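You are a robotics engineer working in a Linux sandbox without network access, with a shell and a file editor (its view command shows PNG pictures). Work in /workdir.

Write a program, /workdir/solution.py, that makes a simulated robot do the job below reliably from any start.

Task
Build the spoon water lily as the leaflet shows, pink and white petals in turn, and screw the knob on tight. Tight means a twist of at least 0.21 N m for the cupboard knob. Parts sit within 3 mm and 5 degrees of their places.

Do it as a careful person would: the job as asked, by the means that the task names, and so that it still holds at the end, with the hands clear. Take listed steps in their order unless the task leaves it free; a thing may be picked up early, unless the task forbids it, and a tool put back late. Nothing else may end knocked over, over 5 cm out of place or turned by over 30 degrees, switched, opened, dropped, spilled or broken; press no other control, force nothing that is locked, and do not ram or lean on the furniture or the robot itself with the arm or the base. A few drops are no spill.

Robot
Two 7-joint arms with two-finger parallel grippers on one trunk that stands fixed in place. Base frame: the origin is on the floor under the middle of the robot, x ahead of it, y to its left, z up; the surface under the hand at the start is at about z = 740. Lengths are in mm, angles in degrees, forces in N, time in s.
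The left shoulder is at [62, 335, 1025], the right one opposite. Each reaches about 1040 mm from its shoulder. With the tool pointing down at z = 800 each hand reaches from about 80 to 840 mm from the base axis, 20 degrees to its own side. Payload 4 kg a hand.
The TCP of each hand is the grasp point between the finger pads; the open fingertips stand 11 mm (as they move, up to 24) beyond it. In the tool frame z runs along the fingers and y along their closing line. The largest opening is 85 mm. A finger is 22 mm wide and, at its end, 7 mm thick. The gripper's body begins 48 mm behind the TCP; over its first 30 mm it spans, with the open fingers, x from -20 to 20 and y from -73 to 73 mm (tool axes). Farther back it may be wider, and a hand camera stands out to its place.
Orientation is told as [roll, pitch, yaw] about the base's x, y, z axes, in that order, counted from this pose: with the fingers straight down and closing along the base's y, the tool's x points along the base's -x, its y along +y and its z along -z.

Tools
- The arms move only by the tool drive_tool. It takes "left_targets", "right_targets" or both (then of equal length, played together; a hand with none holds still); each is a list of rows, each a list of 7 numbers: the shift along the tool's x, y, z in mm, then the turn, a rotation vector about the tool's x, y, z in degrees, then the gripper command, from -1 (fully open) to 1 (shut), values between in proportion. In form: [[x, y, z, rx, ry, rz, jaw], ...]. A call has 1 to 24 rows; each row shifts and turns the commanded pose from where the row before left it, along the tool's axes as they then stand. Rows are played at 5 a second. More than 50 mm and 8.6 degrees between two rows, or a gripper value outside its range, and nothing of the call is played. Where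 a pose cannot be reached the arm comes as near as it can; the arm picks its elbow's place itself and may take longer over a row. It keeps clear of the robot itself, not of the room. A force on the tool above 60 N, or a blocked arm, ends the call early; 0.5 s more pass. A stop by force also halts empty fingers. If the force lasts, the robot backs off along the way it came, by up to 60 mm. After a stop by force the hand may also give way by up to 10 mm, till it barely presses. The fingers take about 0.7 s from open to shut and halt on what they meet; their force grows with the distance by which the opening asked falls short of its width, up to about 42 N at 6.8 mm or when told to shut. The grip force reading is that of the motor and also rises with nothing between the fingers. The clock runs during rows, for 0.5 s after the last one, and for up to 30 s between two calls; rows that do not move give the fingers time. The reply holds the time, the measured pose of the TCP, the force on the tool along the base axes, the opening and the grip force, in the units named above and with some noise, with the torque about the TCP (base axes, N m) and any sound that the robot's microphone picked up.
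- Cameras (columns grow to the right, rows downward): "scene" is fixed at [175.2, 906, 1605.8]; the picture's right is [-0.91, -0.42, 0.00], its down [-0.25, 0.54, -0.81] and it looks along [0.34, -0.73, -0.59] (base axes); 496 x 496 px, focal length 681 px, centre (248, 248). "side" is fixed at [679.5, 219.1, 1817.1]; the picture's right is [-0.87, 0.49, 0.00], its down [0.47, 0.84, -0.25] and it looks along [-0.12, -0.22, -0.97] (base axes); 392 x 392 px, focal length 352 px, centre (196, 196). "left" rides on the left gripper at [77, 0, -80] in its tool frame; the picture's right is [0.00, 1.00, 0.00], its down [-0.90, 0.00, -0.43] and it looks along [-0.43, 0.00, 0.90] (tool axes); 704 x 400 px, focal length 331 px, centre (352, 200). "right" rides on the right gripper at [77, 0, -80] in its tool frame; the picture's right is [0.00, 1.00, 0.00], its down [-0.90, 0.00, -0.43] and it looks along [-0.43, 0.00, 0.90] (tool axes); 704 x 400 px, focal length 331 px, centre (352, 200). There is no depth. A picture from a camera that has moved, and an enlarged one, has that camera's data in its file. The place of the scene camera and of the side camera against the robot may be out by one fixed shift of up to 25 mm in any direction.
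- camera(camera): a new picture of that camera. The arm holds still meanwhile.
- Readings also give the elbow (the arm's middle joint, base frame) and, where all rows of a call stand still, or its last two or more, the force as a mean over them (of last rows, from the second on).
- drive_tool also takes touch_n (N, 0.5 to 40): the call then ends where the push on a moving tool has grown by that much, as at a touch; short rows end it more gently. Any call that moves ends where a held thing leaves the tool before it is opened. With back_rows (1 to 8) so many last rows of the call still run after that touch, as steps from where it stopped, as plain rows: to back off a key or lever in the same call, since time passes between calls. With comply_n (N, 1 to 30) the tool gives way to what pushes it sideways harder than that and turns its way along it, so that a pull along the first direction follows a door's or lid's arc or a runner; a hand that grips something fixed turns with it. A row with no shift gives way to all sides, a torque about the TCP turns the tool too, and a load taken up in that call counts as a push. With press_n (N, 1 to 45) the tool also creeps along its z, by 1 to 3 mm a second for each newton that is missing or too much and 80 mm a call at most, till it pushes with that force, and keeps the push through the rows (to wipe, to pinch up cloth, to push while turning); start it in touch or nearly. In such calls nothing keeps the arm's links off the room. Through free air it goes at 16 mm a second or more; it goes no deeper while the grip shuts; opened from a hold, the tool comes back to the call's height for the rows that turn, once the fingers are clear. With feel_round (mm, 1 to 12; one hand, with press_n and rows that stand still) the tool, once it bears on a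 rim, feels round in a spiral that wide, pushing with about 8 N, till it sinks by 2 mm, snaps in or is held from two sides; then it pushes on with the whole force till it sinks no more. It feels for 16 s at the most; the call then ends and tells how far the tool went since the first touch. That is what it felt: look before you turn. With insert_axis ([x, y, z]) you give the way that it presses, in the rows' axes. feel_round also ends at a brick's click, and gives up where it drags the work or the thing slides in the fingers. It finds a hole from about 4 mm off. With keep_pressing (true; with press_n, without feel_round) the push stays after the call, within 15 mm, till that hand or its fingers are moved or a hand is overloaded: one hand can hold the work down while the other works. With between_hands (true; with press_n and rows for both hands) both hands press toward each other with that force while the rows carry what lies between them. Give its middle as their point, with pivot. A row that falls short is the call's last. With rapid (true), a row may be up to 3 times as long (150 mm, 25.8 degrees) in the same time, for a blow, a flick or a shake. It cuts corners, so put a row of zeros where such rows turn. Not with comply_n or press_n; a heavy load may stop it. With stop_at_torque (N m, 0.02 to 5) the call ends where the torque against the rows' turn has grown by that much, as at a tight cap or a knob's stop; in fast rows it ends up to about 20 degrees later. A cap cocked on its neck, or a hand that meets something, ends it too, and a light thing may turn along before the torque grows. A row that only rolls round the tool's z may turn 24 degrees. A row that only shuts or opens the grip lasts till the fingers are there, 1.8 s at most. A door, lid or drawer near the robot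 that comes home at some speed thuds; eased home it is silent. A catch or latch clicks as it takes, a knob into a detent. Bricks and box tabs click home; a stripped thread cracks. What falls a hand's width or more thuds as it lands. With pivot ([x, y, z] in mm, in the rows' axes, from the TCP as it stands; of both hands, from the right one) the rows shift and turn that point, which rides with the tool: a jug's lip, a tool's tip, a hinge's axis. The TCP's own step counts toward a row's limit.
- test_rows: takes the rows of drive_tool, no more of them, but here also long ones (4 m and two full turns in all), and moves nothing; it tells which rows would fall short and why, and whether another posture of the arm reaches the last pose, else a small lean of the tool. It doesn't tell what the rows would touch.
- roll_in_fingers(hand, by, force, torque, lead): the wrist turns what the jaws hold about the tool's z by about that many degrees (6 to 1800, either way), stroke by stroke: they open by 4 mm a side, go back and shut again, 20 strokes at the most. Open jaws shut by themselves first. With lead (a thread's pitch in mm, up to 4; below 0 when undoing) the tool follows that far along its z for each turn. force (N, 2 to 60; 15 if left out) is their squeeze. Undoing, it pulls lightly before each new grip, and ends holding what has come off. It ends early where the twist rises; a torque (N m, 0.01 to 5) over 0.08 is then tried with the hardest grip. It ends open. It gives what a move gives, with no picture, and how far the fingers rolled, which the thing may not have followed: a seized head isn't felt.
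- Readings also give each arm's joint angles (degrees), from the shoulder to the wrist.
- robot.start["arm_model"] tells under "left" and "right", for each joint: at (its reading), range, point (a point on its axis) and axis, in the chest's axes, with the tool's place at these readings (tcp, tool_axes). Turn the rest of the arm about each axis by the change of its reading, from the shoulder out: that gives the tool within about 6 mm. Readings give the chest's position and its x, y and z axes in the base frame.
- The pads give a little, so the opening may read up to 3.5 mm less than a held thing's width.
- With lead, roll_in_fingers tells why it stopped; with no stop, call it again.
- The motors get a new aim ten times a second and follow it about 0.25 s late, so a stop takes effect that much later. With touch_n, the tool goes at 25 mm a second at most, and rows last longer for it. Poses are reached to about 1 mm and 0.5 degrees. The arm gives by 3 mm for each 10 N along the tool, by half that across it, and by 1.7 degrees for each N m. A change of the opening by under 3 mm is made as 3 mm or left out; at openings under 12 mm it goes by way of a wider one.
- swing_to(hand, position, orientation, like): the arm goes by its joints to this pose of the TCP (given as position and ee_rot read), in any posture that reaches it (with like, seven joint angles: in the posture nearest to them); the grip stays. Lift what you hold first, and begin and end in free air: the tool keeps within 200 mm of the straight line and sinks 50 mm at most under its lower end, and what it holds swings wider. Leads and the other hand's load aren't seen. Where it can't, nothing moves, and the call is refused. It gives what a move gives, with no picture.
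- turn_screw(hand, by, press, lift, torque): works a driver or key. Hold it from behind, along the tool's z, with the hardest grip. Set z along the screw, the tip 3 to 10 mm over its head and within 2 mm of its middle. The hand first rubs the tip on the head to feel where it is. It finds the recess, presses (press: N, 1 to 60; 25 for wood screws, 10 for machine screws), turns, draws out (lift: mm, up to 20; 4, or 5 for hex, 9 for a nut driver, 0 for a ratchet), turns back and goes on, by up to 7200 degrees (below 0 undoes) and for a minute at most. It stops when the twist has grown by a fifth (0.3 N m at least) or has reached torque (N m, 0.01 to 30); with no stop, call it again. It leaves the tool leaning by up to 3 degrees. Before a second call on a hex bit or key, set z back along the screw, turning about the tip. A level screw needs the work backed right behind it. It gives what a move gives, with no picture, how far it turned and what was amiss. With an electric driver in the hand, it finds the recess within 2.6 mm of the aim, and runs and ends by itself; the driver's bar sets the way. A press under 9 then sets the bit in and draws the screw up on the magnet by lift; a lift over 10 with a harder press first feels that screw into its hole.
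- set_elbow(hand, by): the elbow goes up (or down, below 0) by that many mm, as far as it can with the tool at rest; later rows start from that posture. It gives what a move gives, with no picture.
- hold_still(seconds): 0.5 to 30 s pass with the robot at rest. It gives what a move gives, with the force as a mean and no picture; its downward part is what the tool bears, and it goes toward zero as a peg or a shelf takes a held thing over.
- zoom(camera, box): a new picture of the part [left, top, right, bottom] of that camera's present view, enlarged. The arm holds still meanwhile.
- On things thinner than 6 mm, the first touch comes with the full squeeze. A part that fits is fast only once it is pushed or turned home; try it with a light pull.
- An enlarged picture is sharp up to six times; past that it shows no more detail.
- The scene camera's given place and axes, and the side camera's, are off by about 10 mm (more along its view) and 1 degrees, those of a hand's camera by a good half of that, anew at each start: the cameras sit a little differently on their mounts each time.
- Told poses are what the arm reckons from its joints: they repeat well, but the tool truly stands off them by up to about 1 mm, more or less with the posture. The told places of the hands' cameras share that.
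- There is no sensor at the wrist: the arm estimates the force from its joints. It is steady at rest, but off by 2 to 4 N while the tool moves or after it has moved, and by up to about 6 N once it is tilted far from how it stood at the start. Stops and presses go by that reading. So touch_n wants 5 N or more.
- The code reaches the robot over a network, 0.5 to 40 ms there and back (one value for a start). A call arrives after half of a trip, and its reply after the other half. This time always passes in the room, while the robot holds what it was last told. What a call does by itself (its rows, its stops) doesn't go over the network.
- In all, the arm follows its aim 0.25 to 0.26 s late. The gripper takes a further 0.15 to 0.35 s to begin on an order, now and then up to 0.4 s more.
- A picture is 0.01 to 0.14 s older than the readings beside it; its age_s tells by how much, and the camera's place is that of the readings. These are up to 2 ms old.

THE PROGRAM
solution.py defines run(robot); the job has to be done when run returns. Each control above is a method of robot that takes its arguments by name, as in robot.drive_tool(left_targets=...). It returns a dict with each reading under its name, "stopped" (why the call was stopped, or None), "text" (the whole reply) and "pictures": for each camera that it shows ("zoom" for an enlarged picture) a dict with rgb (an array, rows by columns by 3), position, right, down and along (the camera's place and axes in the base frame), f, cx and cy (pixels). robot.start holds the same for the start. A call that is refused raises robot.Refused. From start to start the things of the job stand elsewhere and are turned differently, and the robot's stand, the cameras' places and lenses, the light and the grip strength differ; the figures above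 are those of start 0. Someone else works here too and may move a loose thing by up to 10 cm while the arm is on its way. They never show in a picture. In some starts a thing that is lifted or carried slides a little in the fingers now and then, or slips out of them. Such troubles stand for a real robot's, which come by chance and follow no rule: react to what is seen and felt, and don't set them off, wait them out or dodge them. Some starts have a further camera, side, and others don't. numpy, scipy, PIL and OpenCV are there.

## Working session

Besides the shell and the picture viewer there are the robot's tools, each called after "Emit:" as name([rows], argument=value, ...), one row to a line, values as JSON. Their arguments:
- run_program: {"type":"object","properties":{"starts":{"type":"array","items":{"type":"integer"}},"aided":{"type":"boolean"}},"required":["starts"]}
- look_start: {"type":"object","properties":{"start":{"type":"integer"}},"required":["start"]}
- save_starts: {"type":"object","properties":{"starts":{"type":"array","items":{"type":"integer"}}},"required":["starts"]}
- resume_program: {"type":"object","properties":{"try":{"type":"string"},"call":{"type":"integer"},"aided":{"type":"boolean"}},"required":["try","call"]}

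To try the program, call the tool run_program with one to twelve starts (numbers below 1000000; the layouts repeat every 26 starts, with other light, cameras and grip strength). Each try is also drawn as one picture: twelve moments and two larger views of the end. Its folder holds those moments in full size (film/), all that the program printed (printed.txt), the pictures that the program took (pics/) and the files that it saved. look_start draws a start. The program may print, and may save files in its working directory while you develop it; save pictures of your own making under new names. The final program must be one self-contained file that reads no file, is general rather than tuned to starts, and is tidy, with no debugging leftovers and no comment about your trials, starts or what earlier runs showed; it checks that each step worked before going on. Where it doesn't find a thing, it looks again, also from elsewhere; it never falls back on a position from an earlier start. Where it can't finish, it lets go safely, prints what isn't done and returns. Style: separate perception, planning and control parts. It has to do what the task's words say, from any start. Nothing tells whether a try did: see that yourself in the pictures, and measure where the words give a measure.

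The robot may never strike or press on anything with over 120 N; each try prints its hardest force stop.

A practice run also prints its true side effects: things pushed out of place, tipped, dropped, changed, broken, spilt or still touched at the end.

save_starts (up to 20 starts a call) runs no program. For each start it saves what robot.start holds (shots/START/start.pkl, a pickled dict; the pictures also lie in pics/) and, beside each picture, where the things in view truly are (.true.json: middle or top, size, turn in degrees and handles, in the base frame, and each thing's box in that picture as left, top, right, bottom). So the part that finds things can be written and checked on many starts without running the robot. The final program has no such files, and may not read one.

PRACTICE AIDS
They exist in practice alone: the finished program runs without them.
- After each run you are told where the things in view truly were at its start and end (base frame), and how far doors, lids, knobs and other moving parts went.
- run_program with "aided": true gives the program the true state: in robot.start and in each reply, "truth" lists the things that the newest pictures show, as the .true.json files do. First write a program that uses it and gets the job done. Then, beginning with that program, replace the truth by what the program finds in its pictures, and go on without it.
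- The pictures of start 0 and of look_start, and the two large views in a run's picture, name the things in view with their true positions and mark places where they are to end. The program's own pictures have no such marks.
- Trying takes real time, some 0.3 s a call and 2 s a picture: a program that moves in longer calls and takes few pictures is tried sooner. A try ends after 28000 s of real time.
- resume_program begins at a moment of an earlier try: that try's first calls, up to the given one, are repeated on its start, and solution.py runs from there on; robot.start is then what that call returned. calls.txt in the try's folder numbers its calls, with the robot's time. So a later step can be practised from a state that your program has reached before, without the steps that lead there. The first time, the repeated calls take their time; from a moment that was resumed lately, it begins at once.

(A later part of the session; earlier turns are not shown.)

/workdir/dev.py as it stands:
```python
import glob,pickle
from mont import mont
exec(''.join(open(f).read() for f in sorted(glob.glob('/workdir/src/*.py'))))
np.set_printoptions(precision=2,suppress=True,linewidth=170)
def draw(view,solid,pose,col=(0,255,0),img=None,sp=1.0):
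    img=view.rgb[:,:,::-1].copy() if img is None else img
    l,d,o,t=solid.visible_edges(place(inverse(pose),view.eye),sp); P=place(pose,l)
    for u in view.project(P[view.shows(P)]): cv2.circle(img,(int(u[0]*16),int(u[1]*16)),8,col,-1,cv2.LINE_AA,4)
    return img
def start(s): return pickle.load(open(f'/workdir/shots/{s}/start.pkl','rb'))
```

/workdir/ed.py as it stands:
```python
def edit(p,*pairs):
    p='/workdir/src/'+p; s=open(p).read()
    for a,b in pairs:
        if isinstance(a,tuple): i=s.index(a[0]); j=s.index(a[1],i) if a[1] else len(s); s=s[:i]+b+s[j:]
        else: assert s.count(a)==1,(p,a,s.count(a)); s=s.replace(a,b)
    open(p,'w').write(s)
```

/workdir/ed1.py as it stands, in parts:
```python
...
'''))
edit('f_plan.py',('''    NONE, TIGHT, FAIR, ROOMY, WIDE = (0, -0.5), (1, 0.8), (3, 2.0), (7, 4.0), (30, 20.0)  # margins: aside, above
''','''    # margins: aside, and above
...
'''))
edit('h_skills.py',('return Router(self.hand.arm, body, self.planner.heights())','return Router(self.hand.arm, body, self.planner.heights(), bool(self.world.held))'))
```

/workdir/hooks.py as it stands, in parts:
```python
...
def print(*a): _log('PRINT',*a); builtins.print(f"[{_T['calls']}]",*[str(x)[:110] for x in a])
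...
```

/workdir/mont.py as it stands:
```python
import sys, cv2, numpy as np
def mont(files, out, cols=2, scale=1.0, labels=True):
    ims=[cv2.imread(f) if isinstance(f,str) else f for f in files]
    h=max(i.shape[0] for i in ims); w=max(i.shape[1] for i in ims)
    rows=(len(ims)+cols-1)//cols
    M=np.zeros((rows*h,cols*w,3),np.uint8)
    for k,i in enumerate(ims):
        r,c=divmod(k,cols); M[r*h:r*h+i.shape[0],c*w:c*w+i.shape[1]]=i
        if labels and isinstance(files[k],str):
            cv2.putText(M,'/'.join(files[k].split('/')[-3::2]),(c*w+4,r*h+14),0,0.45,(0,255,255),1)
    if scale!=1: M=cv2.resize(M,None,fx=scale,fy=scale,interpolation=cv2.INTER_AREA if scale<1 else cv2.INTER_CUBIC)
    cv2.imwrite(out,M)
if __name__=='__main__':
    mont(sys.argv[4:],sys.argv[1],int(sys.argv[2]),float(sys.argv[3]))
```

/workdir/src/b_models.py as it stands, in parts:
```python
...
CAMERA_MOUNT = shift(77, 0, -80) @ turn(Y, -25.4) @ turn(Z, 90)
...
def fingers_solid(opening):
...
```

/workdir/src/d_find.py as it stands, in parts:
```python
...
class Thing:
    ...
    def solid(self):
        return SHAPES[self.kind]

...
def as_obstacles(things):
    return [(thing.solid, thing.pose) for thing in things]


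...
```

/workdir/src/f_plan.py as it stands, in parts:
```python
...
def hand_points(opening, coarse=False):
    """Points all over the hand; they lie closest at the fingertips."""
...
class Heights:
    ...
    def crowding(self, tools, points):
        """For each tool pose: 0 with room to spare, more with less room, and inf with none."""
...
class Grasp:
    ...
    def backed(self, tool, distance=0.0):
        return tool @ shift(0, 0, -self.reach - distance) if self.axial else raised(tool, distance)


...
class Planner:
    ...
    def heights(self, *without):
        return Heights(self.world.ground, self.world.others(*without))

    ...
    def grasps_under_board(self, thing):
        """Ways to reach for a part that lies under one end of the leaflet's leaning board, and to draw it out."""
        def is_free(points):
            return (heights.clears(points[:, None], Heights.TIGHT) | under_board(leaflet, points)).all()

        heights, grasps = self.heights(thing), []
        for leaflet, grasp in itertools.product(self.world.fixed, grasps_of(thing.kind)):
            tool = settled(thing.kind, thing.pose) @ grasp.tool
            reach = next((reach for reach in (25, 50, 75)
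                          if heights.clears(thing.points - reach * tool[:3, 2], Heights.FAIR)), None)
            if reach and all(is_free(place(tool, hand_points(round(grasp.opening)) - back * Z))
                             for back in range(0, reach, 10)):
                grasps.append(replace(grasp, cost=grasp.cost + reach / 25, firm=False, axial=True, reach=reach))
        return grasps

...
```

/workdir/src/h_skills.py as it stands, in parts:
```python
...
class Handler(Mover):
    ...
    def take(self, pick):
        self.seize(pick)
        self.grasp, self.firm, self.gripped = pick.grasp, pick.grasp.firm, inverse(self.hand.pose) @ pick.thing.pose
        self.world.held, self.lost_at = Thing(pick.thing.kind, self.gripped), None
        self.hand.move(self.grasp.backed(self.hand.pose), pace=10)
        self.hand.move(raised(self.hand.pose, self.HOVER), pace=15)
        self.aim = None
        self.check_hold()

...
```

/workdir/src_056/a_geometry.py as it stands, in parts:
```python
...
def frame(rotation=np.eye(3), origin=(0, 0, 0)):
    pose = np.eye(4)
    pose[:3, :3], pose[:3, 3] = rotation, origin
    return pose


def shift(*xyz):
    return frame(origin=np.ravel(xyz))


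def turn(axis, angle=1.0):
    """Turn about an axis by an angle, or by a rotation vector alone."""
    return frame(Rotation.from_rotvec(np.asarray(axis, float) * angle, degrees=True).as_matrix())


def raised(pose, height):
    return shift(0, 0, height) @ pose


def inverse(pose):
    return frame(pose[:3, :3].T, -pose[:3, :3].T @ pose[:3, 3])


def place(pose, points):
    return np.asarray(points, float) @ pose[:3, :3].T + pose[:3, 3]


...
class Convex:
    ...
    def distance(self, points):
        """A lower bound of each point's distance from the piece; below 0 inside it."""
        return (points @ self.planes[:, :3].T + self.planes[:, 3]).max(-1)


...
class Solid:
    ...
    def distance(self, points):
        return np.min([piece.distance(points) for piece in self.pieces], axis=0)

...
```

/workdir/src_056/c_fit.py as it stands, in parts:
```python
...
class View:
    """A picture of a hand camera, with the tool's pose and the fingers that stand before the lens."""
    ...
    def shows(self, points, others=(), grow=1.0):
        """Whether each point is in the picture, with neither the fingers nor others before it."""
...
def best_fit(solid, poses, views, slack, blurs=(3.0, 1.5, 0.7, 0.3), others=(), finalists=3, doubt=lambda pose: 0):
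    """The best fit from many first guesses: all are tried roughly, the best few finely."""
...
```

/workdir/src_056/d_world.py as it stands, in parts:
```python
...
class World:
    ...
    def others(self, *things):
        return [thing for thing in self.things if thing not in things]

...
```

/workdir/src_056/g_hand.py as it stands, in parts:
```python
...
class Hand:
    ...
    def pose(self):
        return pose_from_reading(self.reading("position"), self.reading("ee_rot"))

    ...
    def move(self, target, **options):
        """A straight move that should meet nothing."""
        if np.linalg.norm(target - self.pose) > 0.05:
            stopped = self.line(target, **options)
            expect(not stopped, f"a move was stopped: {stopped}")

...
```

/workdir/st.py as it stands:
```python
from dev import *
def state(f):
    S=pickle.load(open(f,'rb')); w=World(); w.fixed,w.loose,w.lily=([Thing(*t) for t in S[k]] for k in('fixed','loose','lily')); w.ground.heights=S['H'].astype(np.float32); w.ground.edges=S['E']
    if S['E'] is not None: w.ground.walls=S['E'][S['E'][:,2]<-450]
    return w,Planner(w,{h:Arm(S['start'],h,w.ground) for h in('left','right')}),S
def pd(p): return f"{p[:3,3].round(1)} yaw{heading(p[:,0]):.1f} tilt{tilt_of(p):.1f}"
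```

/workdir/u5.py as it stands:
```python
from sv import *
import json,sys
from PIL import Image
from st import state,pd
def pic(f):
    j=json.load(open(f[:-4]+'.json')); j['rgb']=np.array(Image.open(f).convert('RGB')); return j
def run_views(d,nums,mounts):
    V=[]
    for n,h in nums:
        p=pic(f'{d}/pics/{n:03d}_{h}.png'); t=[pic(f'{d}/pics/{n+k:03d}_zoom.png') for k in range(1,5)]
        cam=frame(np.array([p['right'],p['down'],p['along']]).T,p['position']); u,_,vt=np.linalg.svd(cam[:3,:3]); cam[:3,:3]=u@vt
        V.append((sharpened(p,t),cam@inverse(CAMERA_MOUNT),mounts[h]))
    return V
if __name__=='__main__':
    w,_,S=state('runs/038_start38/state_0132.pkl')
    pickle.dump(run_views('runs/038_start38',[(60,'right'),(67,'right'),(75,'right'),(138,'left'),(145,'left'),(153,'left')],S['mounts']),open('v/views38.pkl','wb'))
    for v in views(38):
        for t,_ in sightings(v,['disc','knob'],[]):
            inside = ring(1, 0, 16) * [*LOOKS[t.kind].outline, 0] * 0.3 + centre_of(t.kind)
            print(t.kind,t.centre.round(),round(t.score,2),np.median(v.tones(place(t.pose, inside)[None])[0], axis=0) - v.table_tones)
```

View /workdir/v/m.png

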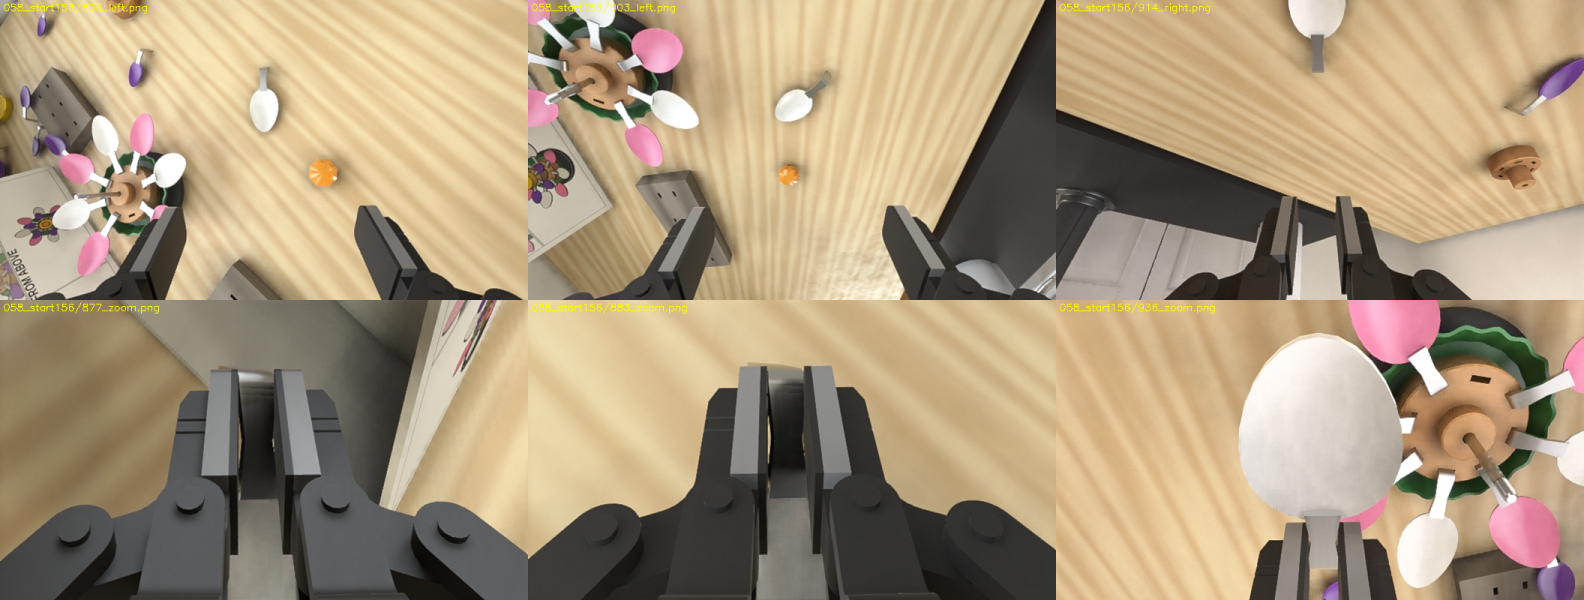

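```bash
cd /workdir && cat > b1.py <<'E'
from vw import *
from st import state,pd
w,p,S=state('runs/058_start156/state_0786.pkl')
hub=w.lily[2]
def scan(d,lo,hi,first=0):
    calls=[int(l.split()[0]) for l in open(d+'/calls.txt') if l.split()[-1] in('zoom','camera')]
    files=sorted([f for f in glob.glob(d+'/pics/*.png') if not os.path.basename(f).startswith('000_')],key=lambda f:int(os.path.basename(f).split('_')[0]))
    calls=calls[-len(files):]
    for c,f in zip(calls,files):
        if lo<=c<=hi and 'zoom' not in f:
            hand='left' if 'left' in f else 'right'
            pp=pic(f); cam=frame(np.array([pp['right'],pp['down'],pp['along']]).T,pp['position']); u,_,vt=np.linalg.svd(cam[:3,:3]); cam[:3,:3]=u@vt
            v=View(pp,cam@inverse(CAMERA_MOUNT),S['mounts'][hand],fingers_solid(20))
            sh=v.shows(hub.points).mean()
            if sh>0.5:
                fit=best_fit(hub.solid,[hub.pose@turn(Z,a) for a in (0,-10,10)],[v],[3,3,1,.1,.1,5],(3,1.5,1,.7),as_obstacles(w.others(hub)))
                print(d[-12:],c,os.path.basename(f),round(sh,2),pd(fit.pose),round(fit.score,2))
scan('runs/053_start156',640,800)
scan('runs/058_start156',750,900)
E
python b1.py
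```

```text
053_start156 665 715_right.png 0.79 [ 655.9 -132.9  766.5] yaw-149.6 tilt0.1 0.72
053_start156 726 777_left.png 0.67 [ 655.  -132.5  766.3] yaw-149.8 tilt0.1 0.73
053_start156 743 795_left.png 1.0 [ 654.6 -131.5  766.9] yaw-150.4 tilt0.1 0.61
053_start156 760 812_left.png 1.0 [ 654.3 -133.3  766.3] yaw-149.7 tilt0.1 0.57
053_start156 777 829_left.png 1.0 [ 654.5 -132.5  766.5] yaw-150.0 tilt0.1 0.57
053_start156 794 846_left.png 1.0 [ 654.3 -133.   766.4] yaw-150.2 tilt0.1 0.55
058_start156 805 860_left.png 1.0 [ 655.3 -131.8  766.3] yaw-149.9 tilt0.1 0.67
058_start156 840 896_left.png 1.0 [ 659.7 -131.5  767.1] yaw-160.0 tilt0.1 0.5
058_start156 847 903_left.png 1.0 [ 657.9 -132.2  767.7] yaw-160.0 tilt0.1 0.58
```

```bash
cd /workdir && python mont.py v/m.png 3 1.0 runs/058_start156/film/{01_1162s,02_1226s}.png runs/058_start156/pics/860_left.png; cat >> b1.py <<'E'
E
cat > b2.py <<'E'
from vw import *
from st import state,pd
w,p,S=state('runs/058_start156/state_0799.pkl')
d='runs/058_start156'
for c,f in [(805,'860_left'),(808,'863_zoom'),(811,'866_zoom'),(822,'877_zoom'),(828,'883_zoom'),(840,'896_left')]:
    pp=pic(f'{d}/pics/{f}.png'); cam=frame(np.array([pp['right'],pp['down'],pp['along']]).T,pp['position']); u,_,vt=np.linalg.svd(cam[:3,:3]); cam[:3,:3]=u@vt
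    T=cam@inverse(CAMERA_MOUNT); P=place(T,hand_points(10))
    dist=min((t.solid.distance(place(inverse(t.pose),P)).min(),t.kind) for t in w.lily)
    print(c,T[:3,3].round(),T[:3,2].round(2),T[:3,0].round(2),dist)
E
python b2.py
```

```text
805 [834. 156. 902.] [ 0.44 -0.74 -0.52] [ 0.56 -0.23  0.79] (np.float64(115.87233103178002), 'tin')
808 [829. 165. 825.] [ 0.44 -0.74 -0.51] [ 0.56 -0.22  0.8 ] (np.float64(119.70252559501756), 'tin')
811 [831. 168. 802.] [ 0.41 -0.77 -0.49] [ 0.58 -0.19  0.79] (np.float64(129.57842258033747), 'tin')
822 [836. 157. 830.] [ 0.4  -0.77 -0.5 ] [ 0.59 -0.2   0.78] (np.float64(113.39658592517563), 'tin')
828 [ 436. -100.  805.] [-0.74 -0.45 -0.5 ] [-0.27 -0.48  0.83] (np.float64(18.641659044682612), 'white spoon')
840 [494.  46. 939.] [-0.2  -0.56 -0.81] [-0.71 -0.49  0.51] (np.float64(130.95738030500587), 'tin')
```

View /workdir/v/m.png

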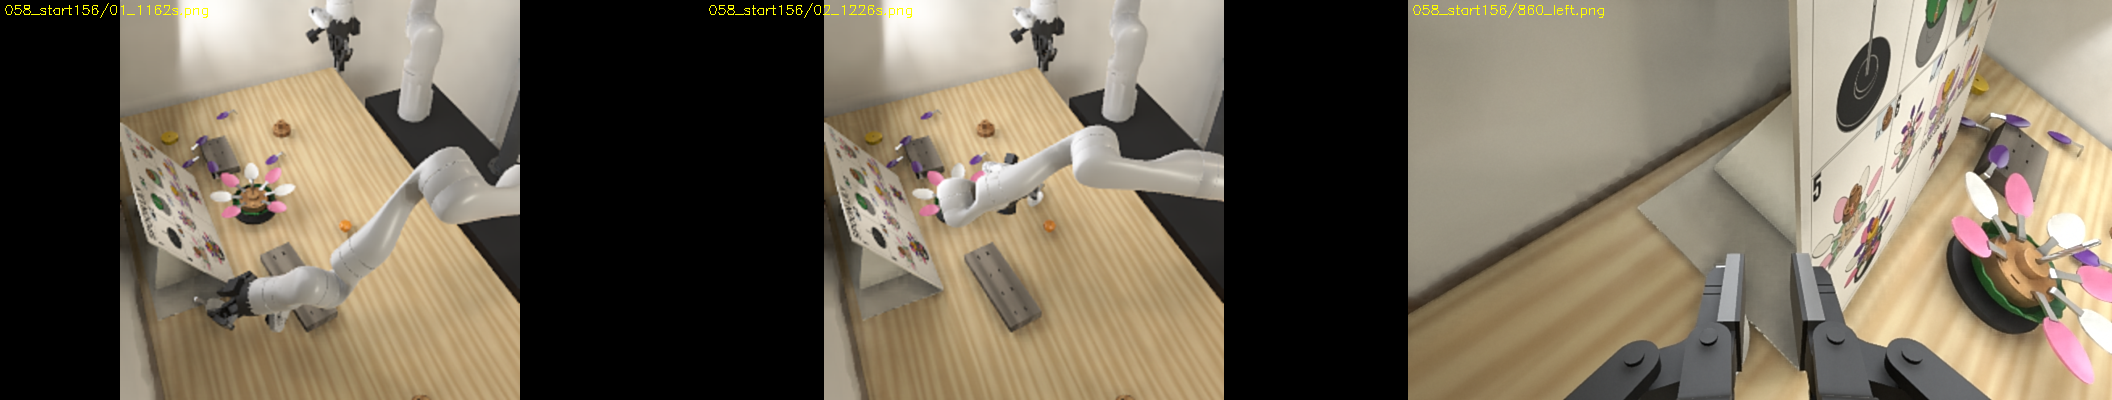

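```bash
cd /workdir && cat >> b2.py <<'E'
pp=pic(f'{d}/pics/883_zoom.png'); cam=frame(np.array([pp['right'],pp['down'],pp['along']]).T,pp['position']); u,_,vt=np.linalg.svd(cam[:3,:3]); cam[:3,:3]=u@vt
T0=cam@inverse(CAMERA_MOUNT)
for dz in (0,-10,-20,-30,-35):
    T=raised(T0,dz); H=hand_points(10); P=place(T,H)
    best=min(((t.solid.distance(place(inverse(t.pose),P)),t.kind) for t in w.lily),key=lambda x:x[0].min())
    print(dz,best[0].min().round(1),best[1],H[best[0].argmin()].round(), p.heights().crowding([T],H))
E
python b2.py | tail -5
```

```text
0 18.6 white spoon [-15. -59. -74.] [0.]
-10 16.5 white spoon [-15. -59. -74.] [0.]
-20 18.0 white spoon [ -6. -59. -74.] [0.]
-30 18.4 pink spoon [ -22.  -33. -160.] [0.]
-35 15.9 pink spoon [ -24.  -31. -169.] [0.]
```

```bash
cd /workdir && python - <<'E'
from ed import edit
edit('f_plan.py',
("        return tool @ shift(0, 0, -self.reach - distance) if self.axial else raised(tool, distance)",
 "        return tool @ shift(0, 0, -self.reach - distance) if self.axial or self.reach else raised(tool, distance)"),
("firm=False, axial=True, reach=reach))","firm=False, reach=reach))"))
edit('h_skills.py',
("""        self.grasp, self.firm, self.gripped = pick.grasp, pick.grasp.firm, inverse(self.hand.pose) @ pick.thing.pose
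        self.world.held, self.lost_at = Thing(pick.thing.kind, self.gripped), None
        self.hand.move(self.grasp.backed(self.hand.pose), pace=10)
""","""        self.grasp, self.firm = replace(pick.grasp, reach=0.0), pick.grasp.firm
        self.gripped = inverse(self.hand.pose) @ pick.thing.pose
        self.world.held, self.lost_at = Thing(pick.thing.kind, self.gripped), None
        self.hand.move(pick.grasp.backed(self.hand.pose), pace=10)
"""))
E
python build.py hooks.py && python -c "import solution" && echo ok
```

```text
ok
```

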